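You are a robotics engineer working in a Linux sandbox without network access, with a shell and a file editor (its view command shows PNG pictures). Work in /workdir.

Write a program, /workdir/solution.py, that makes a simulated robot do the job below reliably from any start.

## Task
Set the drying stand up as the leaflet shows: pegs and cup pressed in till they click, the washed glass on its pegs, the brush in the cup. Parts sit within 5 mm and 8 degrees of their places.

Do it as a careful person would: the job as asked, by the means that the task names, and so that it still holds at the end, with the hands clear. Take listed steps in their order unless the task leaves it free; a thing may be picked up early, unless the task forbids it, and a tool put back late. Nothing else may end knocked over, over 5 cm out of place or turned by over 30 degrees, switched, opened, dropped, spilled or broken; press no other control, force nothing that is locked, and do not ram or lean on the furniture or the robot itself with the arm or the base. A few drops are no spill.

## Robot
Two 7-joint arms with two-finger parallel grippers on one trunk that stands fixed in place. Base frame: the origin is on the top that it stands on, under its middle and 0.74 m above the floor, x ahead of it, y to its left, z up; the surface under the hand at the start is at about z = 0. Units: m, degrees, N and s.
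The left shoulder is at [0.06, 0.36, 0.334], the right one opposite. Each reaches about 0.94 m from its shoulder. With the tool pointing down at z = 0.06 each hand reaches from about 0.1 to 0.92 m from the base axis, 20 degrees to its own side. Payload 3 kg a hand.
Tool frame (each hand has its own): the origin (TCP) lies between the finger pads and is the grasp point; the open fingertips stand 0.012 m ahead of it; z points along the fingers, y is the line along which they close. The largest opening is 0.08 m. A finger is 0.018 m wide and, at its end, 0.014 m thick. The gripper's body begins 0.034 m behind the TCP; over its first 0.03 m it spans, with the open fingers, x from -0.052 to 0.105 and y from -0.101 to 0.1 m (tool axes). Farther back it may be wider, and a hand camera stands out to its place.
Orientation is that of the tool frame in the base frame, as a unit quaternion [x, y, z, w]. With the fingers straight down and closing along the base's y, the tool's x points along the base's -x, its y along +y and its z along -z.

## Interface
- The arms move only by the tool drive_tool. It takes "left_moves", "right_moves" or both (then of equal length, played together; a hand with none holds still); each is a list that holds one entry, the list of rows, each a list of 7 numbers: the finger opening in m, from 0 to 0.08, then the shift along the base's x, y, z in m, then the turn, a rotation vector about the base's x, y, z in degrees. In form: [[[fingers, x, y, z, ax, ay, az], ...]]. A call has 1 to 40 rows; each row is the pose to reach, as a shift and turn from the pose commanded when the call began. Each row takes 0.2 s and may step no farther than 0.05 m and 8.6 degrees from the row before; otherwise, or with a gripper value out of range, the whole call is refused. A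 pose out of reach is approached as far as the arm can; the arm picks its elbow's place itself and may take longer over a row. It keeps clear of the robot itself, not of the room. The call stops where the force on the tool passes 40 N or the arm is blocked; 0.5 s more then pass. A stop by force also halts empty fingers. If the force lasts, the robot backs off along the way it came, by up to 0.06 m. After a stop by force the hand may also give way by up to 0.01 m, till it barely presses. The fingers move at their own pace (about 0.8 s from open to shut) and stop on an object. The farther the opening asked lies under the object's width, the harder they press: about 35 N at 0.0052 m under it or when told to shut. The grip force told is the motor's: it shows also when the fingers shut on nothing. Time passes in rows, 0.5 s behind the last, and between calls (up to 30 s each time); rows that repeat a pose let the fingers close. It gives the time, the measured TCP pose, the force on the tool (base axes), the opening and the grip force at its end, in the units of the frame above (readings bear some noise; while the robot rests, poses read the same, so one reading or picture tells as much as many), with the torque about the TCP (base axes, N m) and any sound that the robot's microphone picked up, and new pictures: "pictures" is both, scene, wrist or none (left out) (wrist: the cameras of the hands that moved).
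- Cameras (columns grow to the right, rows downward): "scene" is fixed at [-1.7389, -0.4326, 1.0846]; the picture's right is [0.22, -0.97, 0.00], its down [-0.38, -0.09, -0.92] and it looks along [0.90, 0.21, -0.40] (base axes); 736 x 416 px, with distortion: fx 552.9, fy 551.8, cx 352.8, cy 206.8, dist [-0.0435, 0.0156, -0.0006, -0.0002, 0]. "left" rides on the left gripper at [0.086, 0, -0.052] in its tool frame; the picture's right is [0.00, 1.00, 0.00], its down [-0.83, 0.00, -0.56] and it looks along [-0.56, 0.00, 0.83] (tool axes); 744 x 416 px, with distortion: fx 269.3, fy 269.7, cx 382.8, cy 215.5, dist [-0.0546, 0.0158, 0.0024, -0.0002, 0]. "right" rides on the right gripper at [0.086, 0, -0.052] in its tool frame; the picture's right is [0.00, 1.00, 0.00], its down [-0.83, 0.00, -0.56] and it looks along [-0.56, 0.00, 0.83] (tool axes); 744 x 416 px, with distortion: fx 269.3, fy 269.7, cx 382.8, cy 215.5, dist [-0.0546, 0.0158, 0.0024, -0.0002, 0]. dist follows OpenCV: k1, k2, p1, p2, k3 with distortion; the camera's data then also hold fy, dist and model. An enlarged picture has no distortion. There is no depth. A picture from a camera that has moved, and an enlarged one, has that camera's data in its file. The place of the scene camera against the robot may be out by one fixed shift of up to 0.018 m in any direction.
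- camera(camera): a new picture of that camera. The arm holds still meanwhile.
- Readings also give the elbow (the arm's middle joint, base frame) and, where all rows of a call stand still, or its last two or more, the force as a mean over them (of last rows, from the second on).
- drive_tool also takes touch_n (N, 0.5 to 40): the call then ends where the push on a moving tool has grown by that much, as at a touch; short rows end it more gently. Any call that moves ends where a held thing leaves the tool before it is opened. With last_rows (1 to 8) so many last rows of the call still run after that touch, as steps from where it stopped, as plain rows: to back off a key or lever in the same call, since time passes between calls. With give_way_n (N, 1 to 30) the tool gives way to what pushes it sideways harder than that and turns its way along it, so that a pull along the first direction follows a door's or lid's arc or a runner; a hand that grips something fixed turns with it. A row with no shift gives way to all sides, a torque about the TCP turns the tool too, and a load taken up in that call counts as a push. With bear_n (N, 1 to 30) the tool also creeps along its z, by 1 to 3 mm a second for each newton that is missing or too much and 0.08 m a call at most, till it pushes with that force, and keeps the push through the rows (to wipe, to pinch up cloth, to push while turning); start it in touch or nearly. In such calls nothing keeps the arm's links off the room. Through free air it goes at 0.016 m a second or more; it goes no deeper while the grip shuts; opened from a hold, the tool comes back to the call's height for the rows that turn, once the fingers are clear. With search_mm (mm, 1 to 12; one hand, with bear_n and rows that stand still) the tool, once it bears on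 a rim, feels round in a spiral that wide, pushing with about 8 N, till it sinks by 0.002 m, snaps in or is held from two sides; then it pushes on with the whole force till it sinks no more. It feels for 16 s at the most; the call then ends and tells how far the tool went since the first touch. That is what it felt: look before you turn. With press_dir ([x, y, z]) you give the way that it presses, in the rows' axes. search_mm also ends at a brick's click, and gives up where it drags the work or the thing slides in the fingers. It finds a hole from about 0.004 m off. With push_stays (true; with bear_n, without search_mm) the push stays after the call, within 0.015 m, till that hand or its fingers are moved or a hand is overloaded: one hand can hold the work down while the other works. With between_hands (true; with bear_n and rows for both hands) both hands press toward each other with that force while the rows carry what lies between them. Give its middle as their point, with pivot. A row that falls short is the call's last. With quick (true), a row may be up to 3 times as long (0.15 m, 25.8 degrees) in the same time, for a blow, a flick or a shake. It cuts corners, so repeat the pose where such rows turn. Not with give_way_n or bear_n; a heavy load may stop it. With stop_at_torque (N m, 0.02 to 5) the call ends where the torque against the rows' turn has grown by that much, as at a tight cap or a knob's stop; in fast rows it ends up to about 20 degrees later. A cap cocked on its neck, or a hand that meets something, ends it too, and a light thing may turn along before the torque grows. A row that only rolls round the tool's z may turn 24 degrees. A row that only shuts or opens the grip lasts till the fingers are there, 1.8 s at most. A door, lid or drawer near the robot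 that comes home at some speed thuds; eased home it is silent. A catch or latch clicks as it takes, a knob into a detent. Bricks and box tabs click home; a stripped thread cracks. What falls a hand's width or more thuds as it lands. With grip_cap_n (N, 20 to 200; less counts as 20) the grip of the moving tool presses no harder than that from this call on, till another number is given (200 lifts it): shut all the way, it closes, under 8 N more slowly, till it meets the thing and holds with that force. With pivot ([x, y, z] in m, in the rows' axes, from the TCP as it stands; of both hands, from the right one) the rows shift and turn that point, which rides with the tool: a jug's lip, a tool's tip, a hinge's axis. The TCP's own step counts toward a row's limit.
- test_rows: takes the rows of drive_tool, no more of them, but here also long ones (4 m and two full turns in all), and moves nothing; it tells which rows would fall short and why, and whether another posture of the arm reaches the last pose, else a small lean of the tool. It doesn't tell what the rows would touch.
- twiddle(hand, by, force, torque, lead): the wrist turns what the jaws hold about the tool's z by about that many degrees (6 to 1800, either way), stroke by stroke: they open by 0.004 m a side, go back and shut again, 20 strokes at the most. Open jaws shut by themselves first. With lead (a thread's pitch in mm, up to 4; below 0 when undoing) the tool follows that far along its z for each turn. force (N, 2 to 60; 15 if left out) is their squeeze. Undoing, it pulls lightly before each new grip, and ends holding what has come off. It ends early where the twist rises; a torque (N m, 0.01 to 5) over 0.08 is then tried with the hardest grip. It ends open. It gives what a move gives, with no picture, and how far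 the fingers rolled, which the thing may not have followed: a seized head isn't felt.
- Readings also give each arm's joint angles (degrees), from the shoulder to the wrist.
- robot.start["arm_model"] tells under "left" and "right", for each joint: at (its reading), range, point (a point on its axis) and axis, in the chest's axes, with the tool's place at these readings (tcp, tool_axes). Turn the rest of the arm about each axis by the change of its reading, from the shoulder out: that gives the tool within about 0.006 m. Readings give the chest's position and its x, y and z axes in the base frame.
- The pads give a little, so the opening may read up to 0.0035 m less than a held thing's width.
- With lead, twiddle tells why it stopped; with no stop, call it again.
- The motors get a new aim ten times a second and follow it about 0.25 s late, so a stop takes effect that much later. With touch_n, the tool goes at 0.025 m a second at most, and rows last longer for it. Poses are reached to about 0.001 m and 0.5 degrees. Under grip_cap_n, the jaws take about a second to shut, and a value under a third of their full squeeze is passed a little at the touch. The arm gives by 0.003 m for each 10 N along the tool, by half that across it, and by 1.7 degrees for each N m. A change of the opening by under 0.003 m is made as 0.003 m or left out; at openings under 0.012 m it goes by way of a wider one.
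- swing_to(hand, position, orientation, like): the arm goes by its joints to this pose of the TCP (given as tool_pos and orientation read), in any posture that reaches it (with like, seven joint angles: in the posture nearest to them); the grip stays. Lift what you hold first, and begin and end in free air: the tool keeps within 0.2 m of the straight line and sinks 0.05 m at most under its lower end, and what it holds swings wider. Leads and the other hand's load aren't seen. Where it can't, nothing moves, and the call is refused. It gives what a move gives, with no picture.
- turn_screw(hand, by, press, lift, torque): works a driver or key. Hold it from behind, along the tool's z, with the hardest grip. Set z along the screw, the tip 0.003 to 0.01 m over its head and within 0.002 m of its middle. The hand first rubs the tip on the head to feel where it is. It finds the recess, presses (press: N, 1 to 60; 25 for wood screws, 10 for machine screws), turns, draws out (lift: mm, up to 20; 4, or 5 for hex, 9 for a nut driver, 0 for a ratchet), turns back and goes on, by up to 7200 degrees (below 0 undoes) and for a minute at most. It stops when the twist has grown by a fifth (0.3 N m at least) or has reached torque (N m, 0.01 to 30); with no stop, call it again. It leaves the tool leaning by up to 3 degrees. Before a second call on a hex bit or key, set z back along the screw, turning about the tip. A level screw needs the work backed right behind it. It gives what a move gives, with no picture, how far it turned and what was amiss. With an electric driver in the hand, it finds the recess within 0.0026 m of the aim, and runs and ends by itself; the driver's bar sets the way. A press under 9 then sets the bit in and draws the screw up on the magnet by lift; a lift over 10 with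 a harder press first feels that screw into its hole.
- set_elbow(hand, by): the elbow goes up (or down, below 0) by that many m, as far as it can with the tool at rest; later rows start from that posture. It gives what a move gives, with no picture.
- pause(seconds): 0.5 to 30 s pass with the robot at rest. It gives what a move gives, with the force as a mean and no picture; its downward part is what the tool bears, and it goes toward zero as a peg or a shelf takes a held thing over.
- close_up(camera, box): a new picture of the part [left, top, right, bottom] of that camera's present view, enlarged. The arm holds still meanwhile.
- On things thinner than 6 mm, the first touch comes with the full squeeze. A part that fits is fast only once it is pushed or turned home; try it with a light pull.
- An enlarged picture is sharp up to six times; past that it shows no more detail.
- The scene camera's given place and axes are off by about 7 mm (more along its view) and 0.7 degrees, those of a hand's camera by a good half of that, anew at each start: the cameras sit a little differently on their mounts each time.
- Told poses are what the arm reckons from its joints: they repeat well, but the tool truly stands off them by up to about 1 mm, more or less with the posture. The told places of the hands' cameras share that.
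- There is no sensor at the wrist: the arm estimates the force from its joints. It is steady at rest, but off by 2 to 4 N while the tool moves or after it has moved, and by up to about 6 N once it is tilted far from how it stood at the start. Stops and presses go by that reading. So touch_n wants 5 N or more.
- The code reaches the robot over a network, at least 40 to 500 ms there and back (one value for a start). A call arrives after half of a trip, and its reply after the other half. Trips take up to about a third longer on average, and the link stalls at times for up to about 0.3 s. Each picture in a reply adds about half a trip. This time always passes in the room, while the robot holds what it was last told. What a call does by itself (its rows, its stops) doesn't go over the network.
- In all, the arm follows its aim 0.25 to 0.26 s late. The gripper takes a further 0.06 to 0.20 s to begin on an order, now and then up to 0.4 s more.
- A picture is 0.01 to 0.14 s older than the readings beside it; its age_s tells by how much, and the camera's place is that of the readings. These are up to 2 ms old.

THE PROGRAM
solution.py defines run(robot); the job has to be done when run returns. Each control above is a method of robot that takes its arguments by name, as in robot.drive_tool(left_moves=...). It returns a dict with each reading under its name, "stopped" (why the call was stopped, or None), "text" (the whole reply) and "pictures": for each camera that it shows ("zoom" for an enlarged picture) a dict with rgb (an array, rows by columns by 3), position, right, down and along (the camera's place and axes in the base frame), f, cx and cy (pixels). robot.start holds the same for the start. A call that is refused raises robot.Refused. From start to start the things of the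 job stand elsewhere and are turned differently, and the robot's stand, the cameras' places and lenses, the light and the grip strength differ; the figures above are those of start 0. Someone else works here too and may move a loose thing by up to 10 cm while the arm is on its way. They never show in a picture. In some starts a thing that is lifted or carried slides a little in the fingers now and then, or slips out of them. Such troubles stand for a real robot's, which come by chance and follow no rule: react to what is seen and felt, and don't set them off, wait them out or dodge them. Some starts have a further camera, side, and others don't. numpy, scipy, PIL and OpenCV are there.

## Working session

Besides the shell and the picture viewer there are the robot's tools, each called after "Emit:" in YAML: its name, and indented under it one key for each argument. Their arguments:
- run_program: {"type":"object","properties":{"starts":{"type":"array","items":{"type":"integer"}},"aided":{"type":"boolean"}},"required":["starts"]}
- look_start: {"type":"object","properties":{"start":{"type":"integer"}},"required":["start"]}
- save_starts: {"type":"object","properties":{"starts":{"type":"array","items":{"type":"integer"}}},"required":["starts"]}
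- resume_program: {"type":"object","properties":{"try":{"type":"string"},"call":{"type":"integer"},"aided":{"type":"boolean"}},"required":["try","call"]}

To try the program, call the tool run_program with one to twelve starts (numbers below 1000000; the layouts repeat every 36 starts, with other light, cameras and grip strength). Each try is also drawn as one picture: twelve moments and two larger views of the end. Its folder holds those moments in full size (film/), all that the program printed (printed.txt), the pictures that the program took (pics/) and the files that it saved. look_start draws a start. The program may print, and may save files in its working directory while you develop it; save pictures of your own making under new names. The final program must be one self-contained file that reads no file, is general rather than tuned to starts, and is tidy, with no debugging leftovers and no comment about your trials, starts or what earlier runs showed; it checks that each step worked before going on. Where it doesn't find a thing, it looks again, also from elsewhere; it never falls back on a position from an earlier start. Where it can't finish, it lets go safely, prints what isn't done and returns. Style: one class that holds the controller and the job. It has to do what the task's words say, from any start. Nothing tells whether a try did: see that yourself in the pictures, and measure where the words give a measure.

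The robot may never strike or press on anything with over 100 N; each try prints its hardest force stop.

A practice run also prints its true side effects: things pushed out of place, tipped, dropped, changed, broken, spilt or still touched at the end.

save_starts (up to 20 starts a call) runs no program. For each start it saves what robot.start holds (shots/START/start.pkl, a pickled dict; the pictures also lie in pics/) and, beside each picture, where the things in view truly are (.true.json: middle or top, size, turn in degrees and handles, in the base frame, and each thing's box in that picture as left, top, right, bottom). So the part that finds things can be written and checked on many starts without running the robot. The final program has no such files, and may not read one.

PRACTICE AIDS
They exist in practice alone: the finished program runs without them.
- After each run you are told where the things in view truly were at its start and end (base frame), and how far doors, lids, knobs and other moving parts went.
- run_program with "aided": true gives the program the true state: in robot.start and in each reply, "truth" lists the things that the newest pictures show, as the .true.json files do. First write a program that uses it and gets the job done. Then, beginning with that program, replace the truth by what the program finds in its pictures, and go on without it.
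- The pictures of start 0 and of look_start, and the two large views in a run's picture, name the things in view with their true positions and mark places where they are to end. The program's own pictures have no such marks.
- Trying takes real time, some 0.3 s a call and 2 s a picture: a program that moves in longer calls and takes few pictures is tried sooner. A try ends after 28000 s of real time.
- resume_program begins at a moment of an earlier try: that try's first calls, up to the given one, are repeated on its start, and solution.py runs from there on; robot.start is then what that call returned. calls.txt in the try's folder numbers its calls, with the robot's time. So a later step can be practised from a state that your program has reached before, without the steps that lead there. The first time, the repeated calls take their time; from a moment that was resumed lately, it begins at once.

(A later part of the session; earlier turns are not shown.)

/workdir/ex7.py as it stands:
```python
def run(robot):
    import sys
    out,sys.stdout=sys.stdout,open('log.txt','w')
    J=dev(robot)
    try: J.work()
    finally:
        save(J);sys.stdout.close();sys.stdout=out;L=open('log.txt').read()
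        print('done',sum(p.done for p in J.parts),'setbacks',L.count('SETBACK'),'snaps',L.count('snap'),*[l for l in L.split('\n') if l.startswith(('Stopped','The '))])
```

View /workdir/runs/031_start114/film.png

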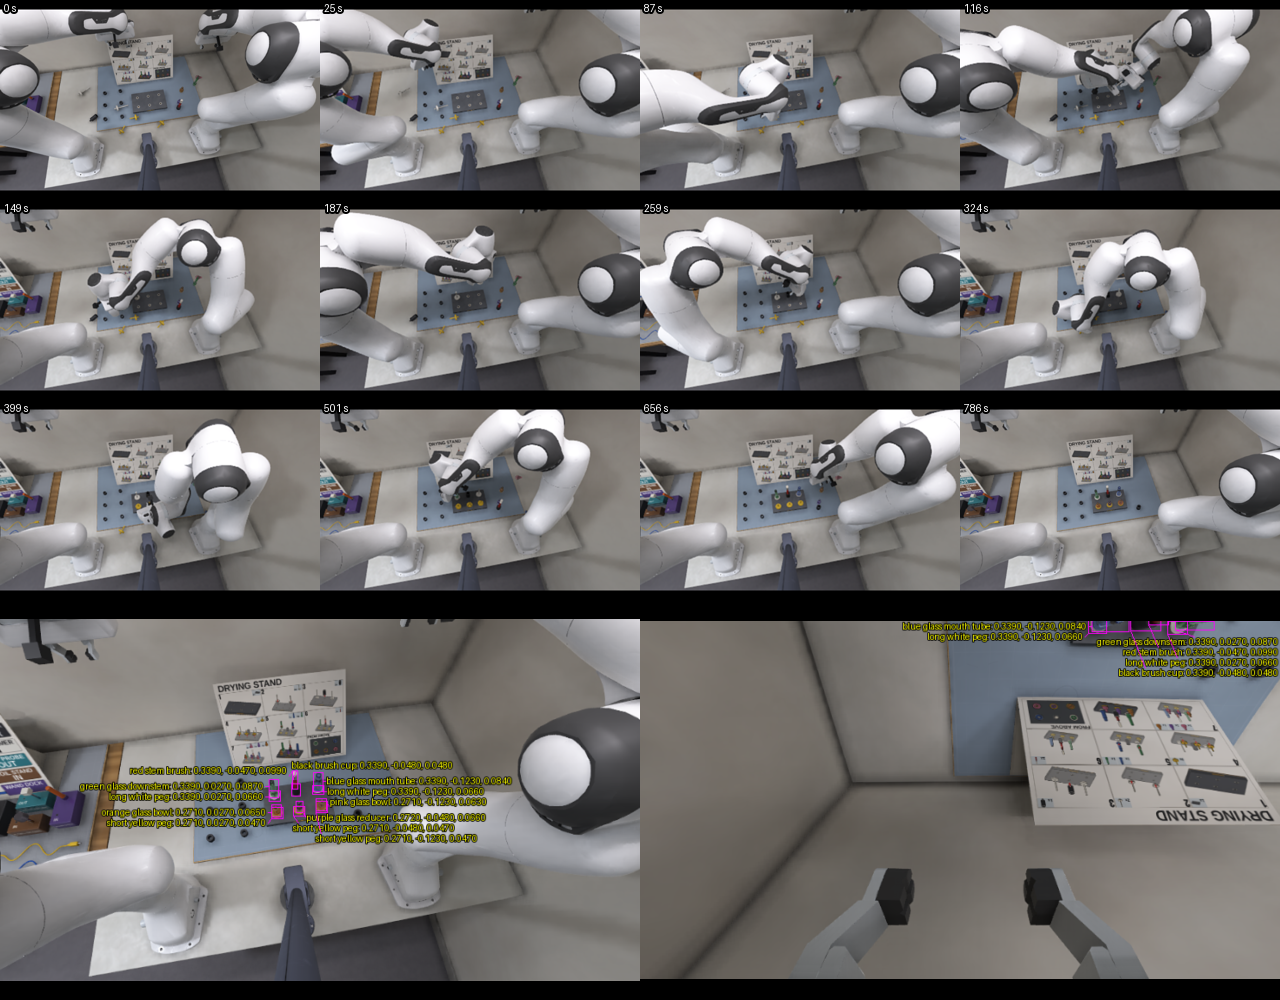

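```bash
cd /workdir; cat > tmp/pair.py <<'E'
import sys,glob,cv2,numpy as np
rows=[]
for a in sys.argv[1:]:
    run,cs=a.split(':');ims=[]
    calls=[int(l.split()[0]) for l in open(f'runs/{run}/calls.txt') if l.split()[-1] in('camera','close_up')]
    pics=[f for f in sorted(glob.glob(f'runs/{run}/pics/*.png')) if '/000_' not in f]
    for c in cs.split(','):
        f=pics[calls.index(int(c))]
        im=cv2.resize(cv2.imread(f),(496,278),interpolation=cv2.INTER_AREA)
        cv2.putText(im,f'{run[-3:]} call {c}',(5,18),0,0.6,(0,255,255),2);ims.append(im)
    rows.append(np.hstack(ims))
cv2.imwrite('tmp/v.png',np.vstack(rows))
E
python tmp/pair.py 030_start100:160,168,177 030_start100:262,271,280 030_start101:96,106,115 030_start104:37,44,52; cat dev.py ex7.py | head -90; cat sb.sh
```

```text
import pickle,time,resource,traceback,re as _re
np.set_printoptions(precision=1,suppress=True,linewidth=200)
NM={'long white peg':'long peg','short yellow peg':'short peg','black brush cup':'cup','red stem brush':'brush'}
def kname(n): return NM.get(n) or (n.split()[0]+' glass' if 'glass' in n else None)
class Spy:
    def __init__(s,robot): s.r=robot;s.start=robot.start;s.Refused=robot.Refused;s.n=0;s.truth=robot.start.get('truth');s.verbose=False;s.seen=[];s.T={};s.log=[]
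    def __getattr__(s,k):
        f=getattr(s.r,k)
        def g(**a):
            s.n+=1;t=time.time()
            try: r=f(**a)
            except s.Refused as e: print(f'   [{s.n}] REFUSED {k} {e}',np.array(a.get('like',[])),flush=True);s.log.append((s.n,k,a,None));raise
            s.log.append((s.n,k,a,{k:v for k,v in r.items() if k not in('pictures','text')}))
            s.T[k]=s.T.get(k,0)+time.time()-t
            if r.get('truth'): s.truth=r['truth'];s.seen=s.seen[-200:]+r['truth']
            h='left' if 'left_moves' in a else 'right' if 'right_moves' in a else a.get('hand')
            opts={k:v for k,v in a.items() if k not in('left_moves','right_moves','position','orientation','like','hand')}
            extra=[l for l in r['text'].split('\n') if not _re.match(r'(left|right|time_s|chest|truth|head pan)',l)]
            if k=='drive_tool' and ('bear_n' in opts or 'rest' in opts or r['stopped']) or (h and r['stopped']) or s.verbose or any('heard' in l for l in extra):
                print(f"   [{s.n}] {k[:5]} {h} {list(opts.values())[:2]}",*([np.array(r[h+'_tool_pos'])*1000,'F',r[h+'_ft_force'],'w',r[h+'_gripper_width'],r[h+'_grip_force']] if h else []),_re.sub(r'; the commanded.*|stopped in row \d+ \(\w+ hand\): |the force on the tool changed by as much as was asked','',' | '.join(extra))[:300],flush=True)
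            return r
        return g
def err(J,name,pose,axes=np.eye(3)):
    ts=[t for t in J.robot.truth or [] if kname(t['name'])==name]
    if not ts or pose is None: return 'no truth'
    m=middle_of(name,pose);t=min(ts,key=lambda t:np.linalg.norm(m-t['centre']))
    return f"err {(m-t['centre'])@axes*1000} tilt {angle(pose[:3,2],UP):.1f}/{t['tilt']}"
def dev(robot):
    J=DryingStand(Spy(robot));J.VS=[];look=J.look
    def spy(*a,**k):
        v=look(*a,**k);J.last=v
        r=Record(**{k:x for k,x in vars(v).items() if k in('hand','told','dist','focal','middle','bodies')})
        r.png=cv2.imencode('.png',v.rgb)[1];r.truth=J.robot.truth;r.call=J.robot.n;r.held={h:l and (l.part.name,l.pose,l.width) for h,l in J.held.items()}
        r.parts=[(p.name,p.pose,p.done) for p in J.parts];r.stand=J.stand;r.caller=traceback.extract_stack()[-2].name
        J.VS.append(r);return v
    J.look=spy
    def wrap(name,before=None,after=None,err=False):
        f=getattr(J,name)
        def g(*a,**k):
            t=time.process_time()
            if before: print(f'[{J.robot.n}]',name,before(*a,**k),flush=True)
            try: r=f(*a,**k)
            except Setback as e:
                if err: print(f'[{J.robot.n}]  SETBACK',e,flush=True)
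                raise
            if after and (x:=after(r,*a,**k)) is not None: print(f'[{J.robot.n}]  ',name,x,flush=True)
            return r
        setattr(J,name,g)
    def lean(p): return round(np.degrees(np.arctan2(-p[0,2],-p[2,2])))
    def ed(n,p): return f"e{agreement(J.last,n,p)[1]:.2f}"
    def load(r,h,*a,**k):
        l=J.held[h];n=l.part.name;J.develop(J.last)
        out=f"{h} {ed(n,l.part.pose)} {err(J,n,l.part.pose,J.tool(h)[:3,:3])} foot {l.pose[:3,3]*1000} axis {np.degrees(l.pose[:3,2])}"
        blot(J.last.free,J.last,points_of(n,l.part.pose));return out
    def desc(st): return f"{st.hand} {'P' if abs(st.grip.pose[2,1])>0.9 else ''} w={st.grip.width} h={st.grip.pose[2,3]:.3f} lean={lean(st.grip.pose)} skew={st.grip.skew} cost={st.cost:.1f} open={st.opening:.3f} shift={st.shift*1000}"
    wrap('check_load',after=load)
    wrap('measure_load',after=lambda r,h:load(r,h)+f' confirmed {J.held[h].confirmed}')
    wrap('step',before=lambda n,s:f'===== {n} {s} cpu {time.process_time():.0f} real {time.time()-T0:.0f}')
    wrap('advance',err=True)
    wrap('take',before=lambda st,p:f"{desc(st)} at {p.pose[:3,3]*1000}")
    wrap('close_on',before=lambda h,p,*a:f"{h} {ed(p.name,p.pose)} {err(J,p.name,p.pose)}")
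    wrap('hand_over',before=lambda *a:'')
    wrap('set_down',before=lambda *a:'')
    wrap('survey',before=lambda *a:'',after=lambda *a:' '.join(f"{p.name[:3]}:{err(J,p.name,p.pose)[4:]};" for p in J.parts if not p.done and (p.pose is None or bad(J,p))))
    wrap('locate',after=lambda r,v,ps,e:f"{ps[0].name} unsure {[None if p.pose is None else round(float(likeness(v,p.name,p.pose)),2) for p in ps if not p.sure]}" if any(not p.sure for p in ps) else None)
    wrap('doubt',before=lambda p:p.name)
    wrap('sight',after=lambda r,v,n,pl:f"{(r-pl.pose)[:3,3]*1000} axis {np.degrees(r[:2,2])}")
    wrap('put',before=lambda st,pl:f'{st.hand} cost {st.cost:.1f}')
    wrap('sits',after=lambda r,p,home,v:f"{r} {ed(p.name,p.pose)} apart {apart(p.name,p.pose,home)*1000:.1f} {err(J,p.name,p.pose)}")
    return J
def bad(J,p):
    ts=[t for t in J.robot.seen if kname(t['name'])==p.name]
    return ts and min(np.linalg.norm(middle_of(p.name,p.pose)-t['centre']) for t in ts)>0.004
T0=time.time()
def save(J):
    pickle.dump(dict(views=J.VS,stand=J.stand,mount=J.mount,white=J.white,parts=J.parts,start=J.robot.start,log=J.robot.log),open('data.pkl','wb'))
    print('cpu',round(time.process_time()),'MB',resource.getrusage(0).ru_maxrss//1024,'views',len(J.VS),'calls',J.robot.n,{k:round(v) for k,v in J.robot.T.items()})
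def restore(robot,path):
    D=pickle.load(open(path,'rb'));robot.start['pictures']=D['start']['pictures'];now=robot.start
    robot.start=D['start'];J=dev(robot);J.now=now;robot.start=now
    J.stand,J.mount,J.white,J.parts=D['stand'],D['mount'],D['white'],D['parts']
    for p in J.parts:
        if p.done: J.filled[int(np.linalg.norm(into(J.stand,SOCKETS)-p.pose[:3,3],axis=1).argmin())]=p
    for h in HANDS: J.opening[h]=round(J.width(h),3)
    return J
def terms(self,hand,joints,other_joints):
    other = other_hand(hand)
    balls, radii = arm_balls(link_frames(hand, joints));links = len(ARM_BALLS);arm = balls[:, 8:links]
for d in "$@"; do echo "== $d"; grep -E "SETBACK|unsure|survey [a-z]|set_down|LIFT|thud|crack" runs/$d/log.txt | sed -E 's/; the commanded.*//; s/ open=.*//' | cut -c1-150; echo "refused $(grep -c REFUSED runs/$d/log.txt)"; done
```

View /workdir/tmp/v.png

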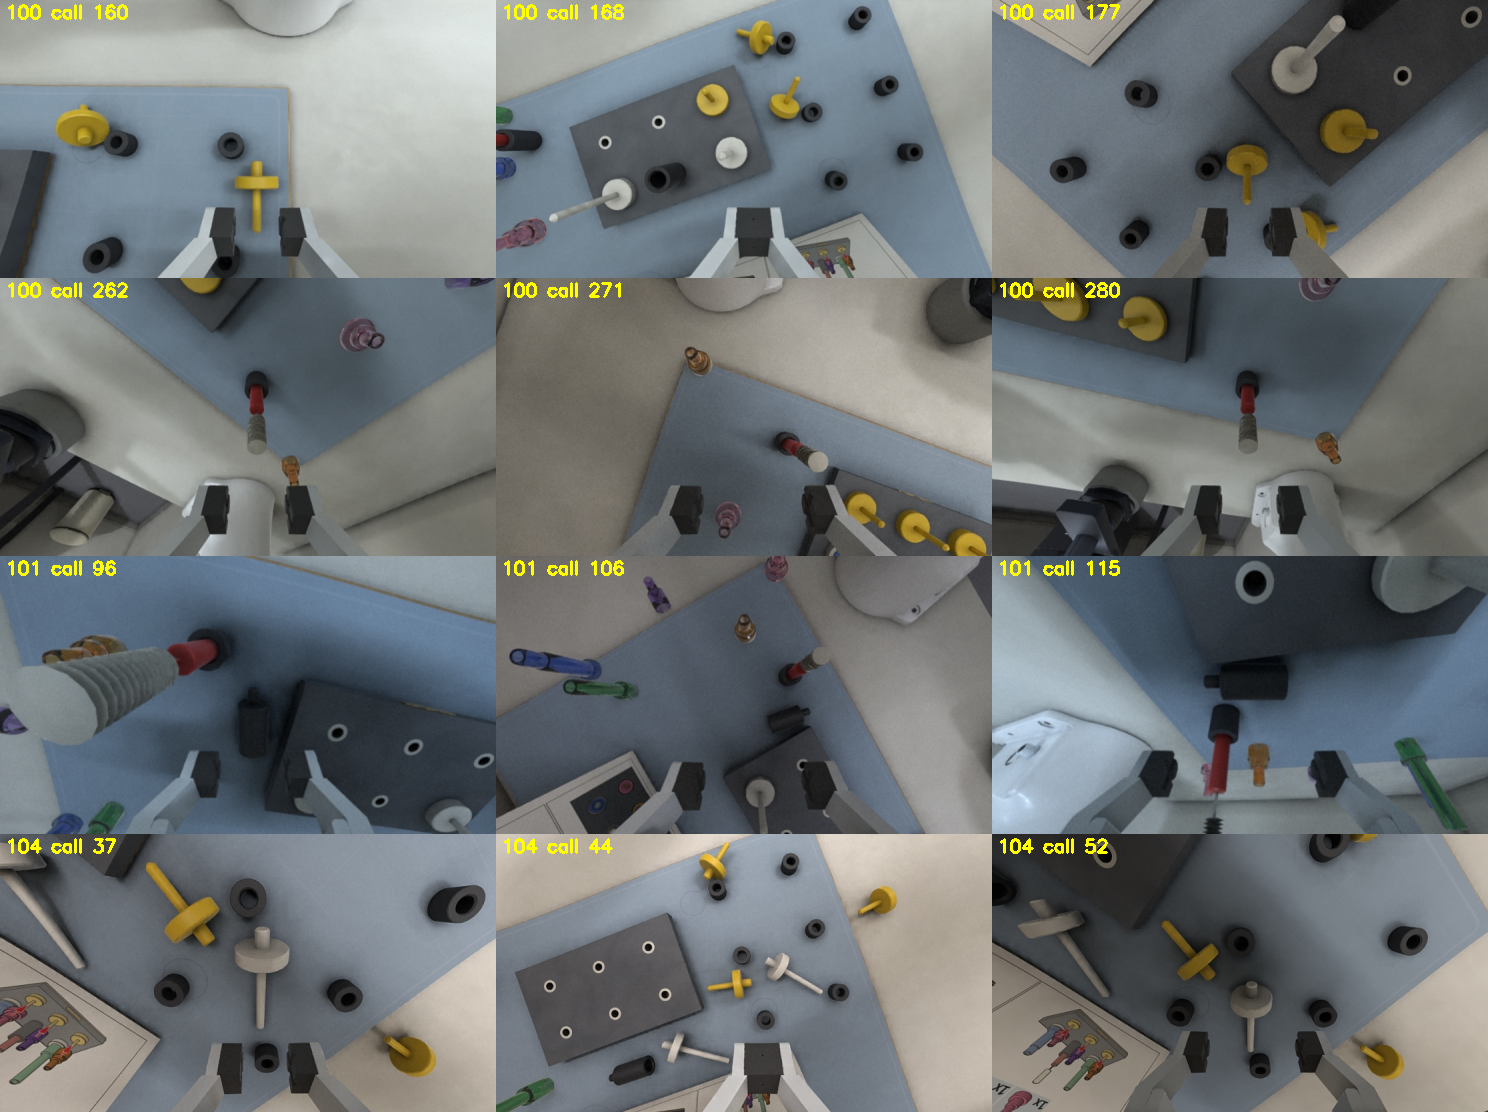

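```bash
cd /workdir; cat ex7.py | head -40; cat src/[a-g]_*.py dev.py ex7.py > solution.py; python -c "import ast;ast.parse(open('solution.py').read())"
```

```text
def run(robot):
    import sys
    out,sys.stdout=sys.stdout,open('log.txt','w')
    J=dev(robot)
    try: J.work()
    finally:
        save(J);sys.stdout.close();sys.stdout=out;L=open('log.txt').read()
        print('done',sum(p.done for p in J.parts),'setbacks',L.count('SETBACK'),'snaps',L.count('snap'),*[l for l in L.split('\n') if l.startswith(('Stopped','The '))])
```

Emit:
run_program:
  starts: [114]
  aided: true

```text
start 114: the program ran to its end; ended at 788 s after 407 calls; force stops 0; side effects: none; picture: runs/032_start114/film.png
truly, at the start (base frame, m): green glass downstem middle [0.389, -0.402, 0.057], turned 93.0 degrees; orange glass bowl middle [0.352, -0.292, 0.035], turned -43.0 degrees; purple glass reducer middle [0.261, -0.249, 0.036], turned -116.0 degrees; pink glass bowl middle [0.444, -0.458, 0.013], turned 36.0 degrees; red stem brush middle [0.225, -0.238, 0.075], turned -90.0 degrees; long white peg middle [0.467, 0.405, 0.013], turned 36.0 degrees; long white peg middle [0.291, 0.141, 0.024], turned 14.0 degrees; short yellow peg middle [0.2, 0.064, 0.03], turned -177.0 degrees; short yellow peg middle [0.133, -0.097, 0.019], turned -142.0 degrees; short yellow peg middle [0.138, 0.146, 0.019], turned 54.0 degrees; black brush cup middle [0.244, 0.331, 0.017], turned 24.0 degrees; drying stand leaflet middle [0.572, -0.048, 0.144], turned -90.0 degrees; blue work board middle [0.415, -0.048, 0.021], turned -90.0 degrees; slate drying base middle [0.305, -0.048, 0.021], turned -90.0 degrees
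truly, at the end (base frame, m): green glass downstem middle [0.338, 0.028, 0.087], turned 153.0 degrees; blue glass mouth tube middle [0.339, -0.122, 0.084], turned -113.0 degrees; orange glass bowl middle [0.27, 0.027, 0.065], turned 107.0 degrees; purple glass reducer middle [0.271, -0.048, 0.066], turned 34.0 degrees; pink glass bowl middle [0.272, -0.122, 0.063], turned -158.0 degrees; red stem brush middle [0.339, -0.048, 0.099], turned -45.0 degrees; long white peg middle [0.339, 0.027, 0.065], turned 11.0 degrees; long white peg middle [0.339, -0.123, 0.066], turned 75.0 degrees; short yellow peg middle [0.271, -0.048, 0.048], turned 105.0 degrees; short yellow peg middle [0.271, 0.027, 0.047], turned 97.0 degrees; short yellow peg middle [0.271, -0.123, 0.047], turned 142.0 degrees; black brush cup middle [0.339, -0.048, 0.048], turned -141.0 degrees
done 12 setbacks 3 snaps 6
```

```bash
cd /workdir; cp final_v1.py solution.py; python - <<'E'
L=[l.split() for l in open('runs/031_start114/calls.txt')]
t=[float(l[1]) for l in L]
for c in (62,95,115,146,194,228,247,302,320,339,358,392):
    print(c,[round(t[i-1]-t[i-2],1) for i in range(c-3,c+3)])
print([(i,L[i-1][3][:2],round(t[i-1]-t[i-2],1)) for i in range(252,270)])
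E
grep -E "drive.*\[30" runs/032_start114/log.txt | cut -c1-260; bash sb.sh 032_start114
```

```text
62 [2.6, 0.2, 1.2, 5.4, 1.2, 1.6]
95 [2.7, 0.2, 1.1, 6.1, 1.2, 1.7]
115 [2.6, 0.2, 1.1, 5.8, 1.2, 1.7]
146 [2.6, 0.2, 1.1, 4.3, 1.2, 1.7]
194 [2.5, 0.3, 1.0, 6.6, 1.3, 1.8]
228 [2.7, 0.2, 1.1, 5.5, 1.3, 1.8]
247 [4.1, 0.3, 1.2, 4.1, 1.1, 2.1]
302 [2.1, 0.3, 1.2, 4.0, 1.2, 2.1]
320 [2.0, 0.3, 1.0, 2.9, 1.2, 1.7]
339 [2.3, 0.2, 1.1, 2.7, 1.1, 1.7]
358 [2.1, 0.2, 1.1, 2.7, 1.2, 1.8]
392 [2.2, 0.2, 1.1, 2.7, 1.3, 1.7]
[(252, 'sw', 3.2), (253, 'sw', 2.4), (254, 'sw', 1.7), (255, 'sw', 2.3), (256, 'ca', 0.2), (257, 'dr', 1.3), (258, 'dr', 2.4), (259, 'dr', 2.1), (260, 'dr', 1.5), (261, 'sw', 6.8), (262, 'sw', 3.4), (263, 'sw', 2.7), (264, 'dr', 1.8), (265, 'dr', 1.7), (266, 'dr', 1.1), (267, 'dr', 1.4), (268, 'sw', 4.4), (269, 'ca', 0.2)]
   [62] drive right [30, 4] [338.4  27.8  78.6] F [-1.6, -1.5, 0.4] w 0.0064 25.0 the right tool went since the first touch: [-0.0004, 0.0009, -0.0242] | heard: snap | it sank and bears again, or is held from two sides
   [95] drive left [30, 4] [ 339.7 -122.8   78.7] F [-0.1, -1.0, 0.5] w 0.0064 25.2 the left tool went since the first touch: [-0.0001, 0.0001, -0.0232] | heard: snap | it sank and bears again, or is held from two sides
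   [115] drive left [30, 4] [339.5 -48.6  67.8] F [1.3, -1.1, 1.1] w 0.0262 24.5 the left tool went since the first touch: [-0.0008, 0.0011, -0.0123] | heard: snap | it sank and bears again, or is held from two sides
   [152] drive right [30, 4] [270.   27.3  53.2] F [-1.4, -1.7, 1.4] w 0.0066 25.6 the right tool went since the first touch: [-0.0005, 0.0, -0.0182] | heard: snap | it sank and bears again, or is held from two sides
   [186] drive right [30, 4] [268.  -48.5  60.1] F [-4.0, -0.4, 1.4] w 0.0061 25.1 the right tool went since the first touch: [-0.0006, 0.0005, -0.0122] | heard: snap | it sank and bears again, or is held from two sides
   [229] drive left [30, 4] [ 271.  -123.5   60.2] F [-0.1, 0.4, -1.0] w 0.0064 24.7 the left tool went since the first touch: [-0.0001, -0.0004, -0.0125] | heard: snap | it sank and bears again, or is held from two sides
== 032_start114
[129]  SETBACK the short peg seems to have slid in the left hand
[167]  SETBACK the short peg seems to have slid in the right hand
[216]  SETBACK the short peg seems to have slid in the left hand
[263] set_down 
refused 3
```

```bash
cd /workdir; cat > solution.py <<'E'
def run(robot):
    print(robot.start["stopped"], [l for l in robot.start["text"].split("\n") if not l.startswith(("left_j", "right_j", "chest", "left_e", "right_e", "left_o", "right_o"))])
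E
```

```text
(no output)
```

Emit:
resume_program:
  try: "031_start114"
  call: 194

```text
start 114: the program ran to its end; ended at 399 s after 0 calls; force stops 1, the hardest at 40 N; side effects: ds short0 is still touched; picture: runs/033_start114/film.png
truly, at the start (base frame, m): green glass downstem middle [0.389, -0.402, 0.057], turned 93.0 degrees; orange glass bowl middle [0.352, -0.292, 0.035], turned -43.0 degrees; purple glass reducer middle [0.261, -0.249, 0.036], turned -116.0 degrees; pink glass bowl middle [0.444, -0.458, 0.013], turned 36.0 degrees; red stem brush middle [0.225, -0.238, 0.075], turned -90.0 degrees; long white peg middle [0.467, 0.405, 0.013], turned 36.0 degrees; long white peg middle [0.291, 0.141, 0.024], turned 14.0 degrees; short yellow peg middle [0.2, 0.064, 0.03], turned -177.0 degrees; short yellow peg middle [0.133, -0.097, 0.019], turned -142.0 degrees; short yellow peg middle [0.138, 0.146, 0.019], turned 54.0 degrees; black brush cup middle [0.244, 0.331, 0.017], turned 24.0 degrees; drying stand leaflet middle [0.572, -0.048, 0.144], turned -90.0 degrees; blue work board middle [0.415, -0.048, 0.021], turned -90.0 degrees; slate drying base middle [0.305, -0.048, 0.021], turned -90.0 degrees
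truly, at the end (base frame, m): blue glass mouth tube middle [0.166, -0.457, 0.012], turned 7.0 degrees; long white peg middle [0.339, 0.027, 0.066], turned 38.0 degrees; long white peg middle [0.339, -0.123, 0.066], turned 74.0 degrees; short yellow peg middle [0.271, -0.048, 0.048], turned 105.0 degrees; short yellow peg middle [0.271, 0.027, 0.048], turned 40.0 degrees; short yellow peg middle [0.138, 0.146, 0.019], turned 54.0 degrees; black brush cup middle [0.339, -0.048, 0.048], turned -143.0 degrees; slate drying base middle [0.305, -0.048, 0.021], turned -90.0 degrees; blue work board middle [0.415, -0.048, 0.021], turned -90.0 degrees; drying stand leaflet middle [0.572, -0.048, 0.144], turned -90.0 degrees
stopped in row 11 (right hand): it sank and bears again, or is held from two sides; the commanded pose is now the measured one ['time_s: 398.8', 'left_tool_pos: [0.4769, 0.3597, 0.5105]', 'left_ft_force: [0.8, -0.8, 0.1]', 'left_mean force: [0.84, -0.96, 0.03]', 'left_wrist_torque: [0.17, 0.01, 0.07]', 'left_gripper_width: 0.0544', 'left_grip_force: 0.0', 'right_tool_pos: [0.2682, -0.0483, 0.0607]', 'right_ft_force: [-2.5, 0.2, 1.8]', 'right_mean force: [-1.55, -0.92, 9.09]', 'right_wrist_torque: [0.17, -0.18, -0.02]', 'right_gripper_width: 0.0061', 'right_grip_force: 24.8', "right joints allow a turn about the tool's z of: [120.0, -200.0]", 'the right tool went since the first touch: [-0.0017, 0.0009, -0.0134]', 'head pan, tilt: [-10.1, 63.8]', 'heard: snap', 'stops so far: 1, the hardest at 40 N', 'stopped in row 11 (right hand): it sank and bears again, or is held from two sides; the commanded pose is now the measured one']
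```

```bash
cd /workdir; cat > solution.py <<'E'
def run(robot):
    print(robot.start["stopped"], [l for l in robot.start["text"].split("\n") if "stops so far" in l or "tool_pos" in l or "went" in l or "heard" in l])
E
```

```text
(no output)
```

Emit:
resume_program:
  try: "031_start114"
  call: 193

```text
start 114: the program ran to its end; ended at 392 s after 0 calls; force stops 1, the hardest at 40 N; side effects: ds short0 is still touched; picture: runs/034_start114/film.png
truly, at the start (base frame, m): green glass downstem middle [0.389, -0.402, 0.057], turned 93.0 degrees; orange glass bowl middle [0.352, -0.292, 0.035], turned -43.0 degrees; purple glass reducer middle [0.261, -0.249, 0.036], turned -116.0 degrees; pink glass bowl middle [0.444, -0.458, 0.013], turned 36.0 degrees; red stem brush middle [0.225, -0.238, 0.075], turned -90.0 degrees; long white peg middle [0.467, 0.405, 0.013], turned 36.0 degrees; long white peg middle [0.291, 0.141, 0.024], turned 14.0 degrees; short yellow peg middle [0.2, 0.064, 0.03], turned -177.0 degrees; short yellow peg middle [0.133, -0.097, 0.019], turned -142.0 degrees; short yellow peg middle [0.138, 0.146, 0.019], turned 54.0 degrees; black brush cup middle [0.244, 0.331, 0.017], turned 24.0 degrees; drying stand leaflet middle [0.572, -0.048, 0.144], turned -90.0 degrees; blue work board middle [0.415, -0.048, 0.021], turned -90.0 degrees; slate drying base middle [0.305, -0.048, 0.021], turned -90.0 degrees
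truly, at the end (base frame, m): blue glass mouth tube middle [0.166, -0.457, 0.012], turned 7.0 degrees; long white peg middle [0.339, 0.027, 0.066], turned 38.0 degrees; long white peg middle [0.339, -0.123, 0.066], turned 74.0 degrees; short yellow peg middle [0.273, -0.049, 0.062], turned 105.0 degrees; short yellow peg middle [0.271, 0.027, 0.048], turned 40.0 degrees; short yellow peg middle [0.138, 0.146, 0.019], turned 54.0 degrees; black brush cup middle [0.339, -0.048, 0.048], turned -143.0 degrees; slate drying base middle [0.305, -0.048, 0.021], turned -90.0 degrees; blue work board middle [0.415, -0.048, 0.021], turned -90.0 degrees; drying stand leaflet middle [0.572, -0.048, 0.144], turned -90.0 degrees
None ['left_tool_pos: [0.4769, 0.3596, 0.5105]', 'right_tool_pos: [0.2698, -0.0492, 0.0754]', 'stops so far: 1, the hardest at 40 N']
```

Emit:
resume_program:
  try: "031_start114"
  call: 146

```text
start 114: the program ran to its end; ended at 307 s after 0 calls; force stops 1, the hardest at 40 N; side effects: ds short1 is still touched; picture: runs/035_start114/film.png
truly, at the start (base frame, m): green glass downstem middle [0.389, -0.402, 0.057], turned 93.0 degrees; orange glass bowl middle [0.352, -0.292, 0.035], turned -43.0 degrees; purple glass reducer middle [0.261, -0.249, 0.036], turned -116.0 degrees; pink glass bowl middle [0.444, -0.458, 0.013], turned 36.0 degrees; red stem brush middle [0.225, -0.238, 0.075], turned -90.0 degrees; long white peg middle [0.467, 0.405, 0.013], turned 36.0 degrees; long white peg middle [0.291, 0.141, 0.024], turned 14.0 degrees; short yellow peg middle [0.2, 0.064, 0.03], turned -177.0 degrees; short yellow peg middle [0.133, -0.097, 0.019], turned -142.0 degrees; short yellow peg middle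 [0.138, 0.146, 0.019], turned 54.0 degrees; black brush cup middle [0.244, 0.331, 0.017], turned 24.0 degrees; drying stand leaflet middle [0.572, -0.048, 0.144], turned -90.0 degrees; blue work board middle [0.415, -0.048, 0.021], turned -90.0 degrees; slate drying base middle [0.305, -0.048, 0.021], turned -90.0 degrees
truly, at the end (base frame, m): green glass downstem middle [0.389, -0.402, 0.057], turned 93.0 degrees; blue glass mouth tube middle [0.166, -0.457, 0.012], turned 7.0 degrees; orange glass bowl middle [0.352, -0.292, 0.035], turned -43.0 degrees; purple glass reducer middle [0.261, -0.249, 0.036], turned -116.0 degrees; pink glass bowl middle [0.444, -0.458, 0.013], turned 36.0 degrees; red stem brush middle [0.225, -0.238, 0.075], turned -90.0 degrees; long white peg middle [0.339, 0.027, 0.066], turned 38.0 degrees; short yellow peg middle [0.2, 0.064, 0.03], turned -177.0 degrees; short yellow peg middle [0.271, 0.027, 0.048], turned 40.0 degrees; short yellow peg middle [0.138, 0.146, 0.019], turned 54.0 degrees; black brush cup middle [0.339, -0.048, 0.048], turned -143.0 degrees; slate drying base middle [0.305, -0.048, 0.021], turned -90.0 degrees; blue work board middle [0.415, -0.048, 0.021], turned -90.0 degrees; drying stand leaflet middle [0.572, -0.048, 0.144], turned -90.0 degrees
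stopped in row 11 (right hand): the force on the tool passed its limit at 40 N (the readings are from after the stop); the commanded pose is now the measured one ['left_tool_pos: [0.4769, 0.3597, 0.5105]', 'right_tool_pos: [0.2702, 0.0283, 0.0569]', 'the right tool went since the first touch: [-0.0003, 0.0005, -0.0145]', 'heard: snap', 'stops so far: 1, the hardest at 40 N']
```

```bash
cd /workdir; cp final_v1.py solution.py; cat src/[a-h]_*.py | cmp - solution.py && echo final
```

```text
final
```

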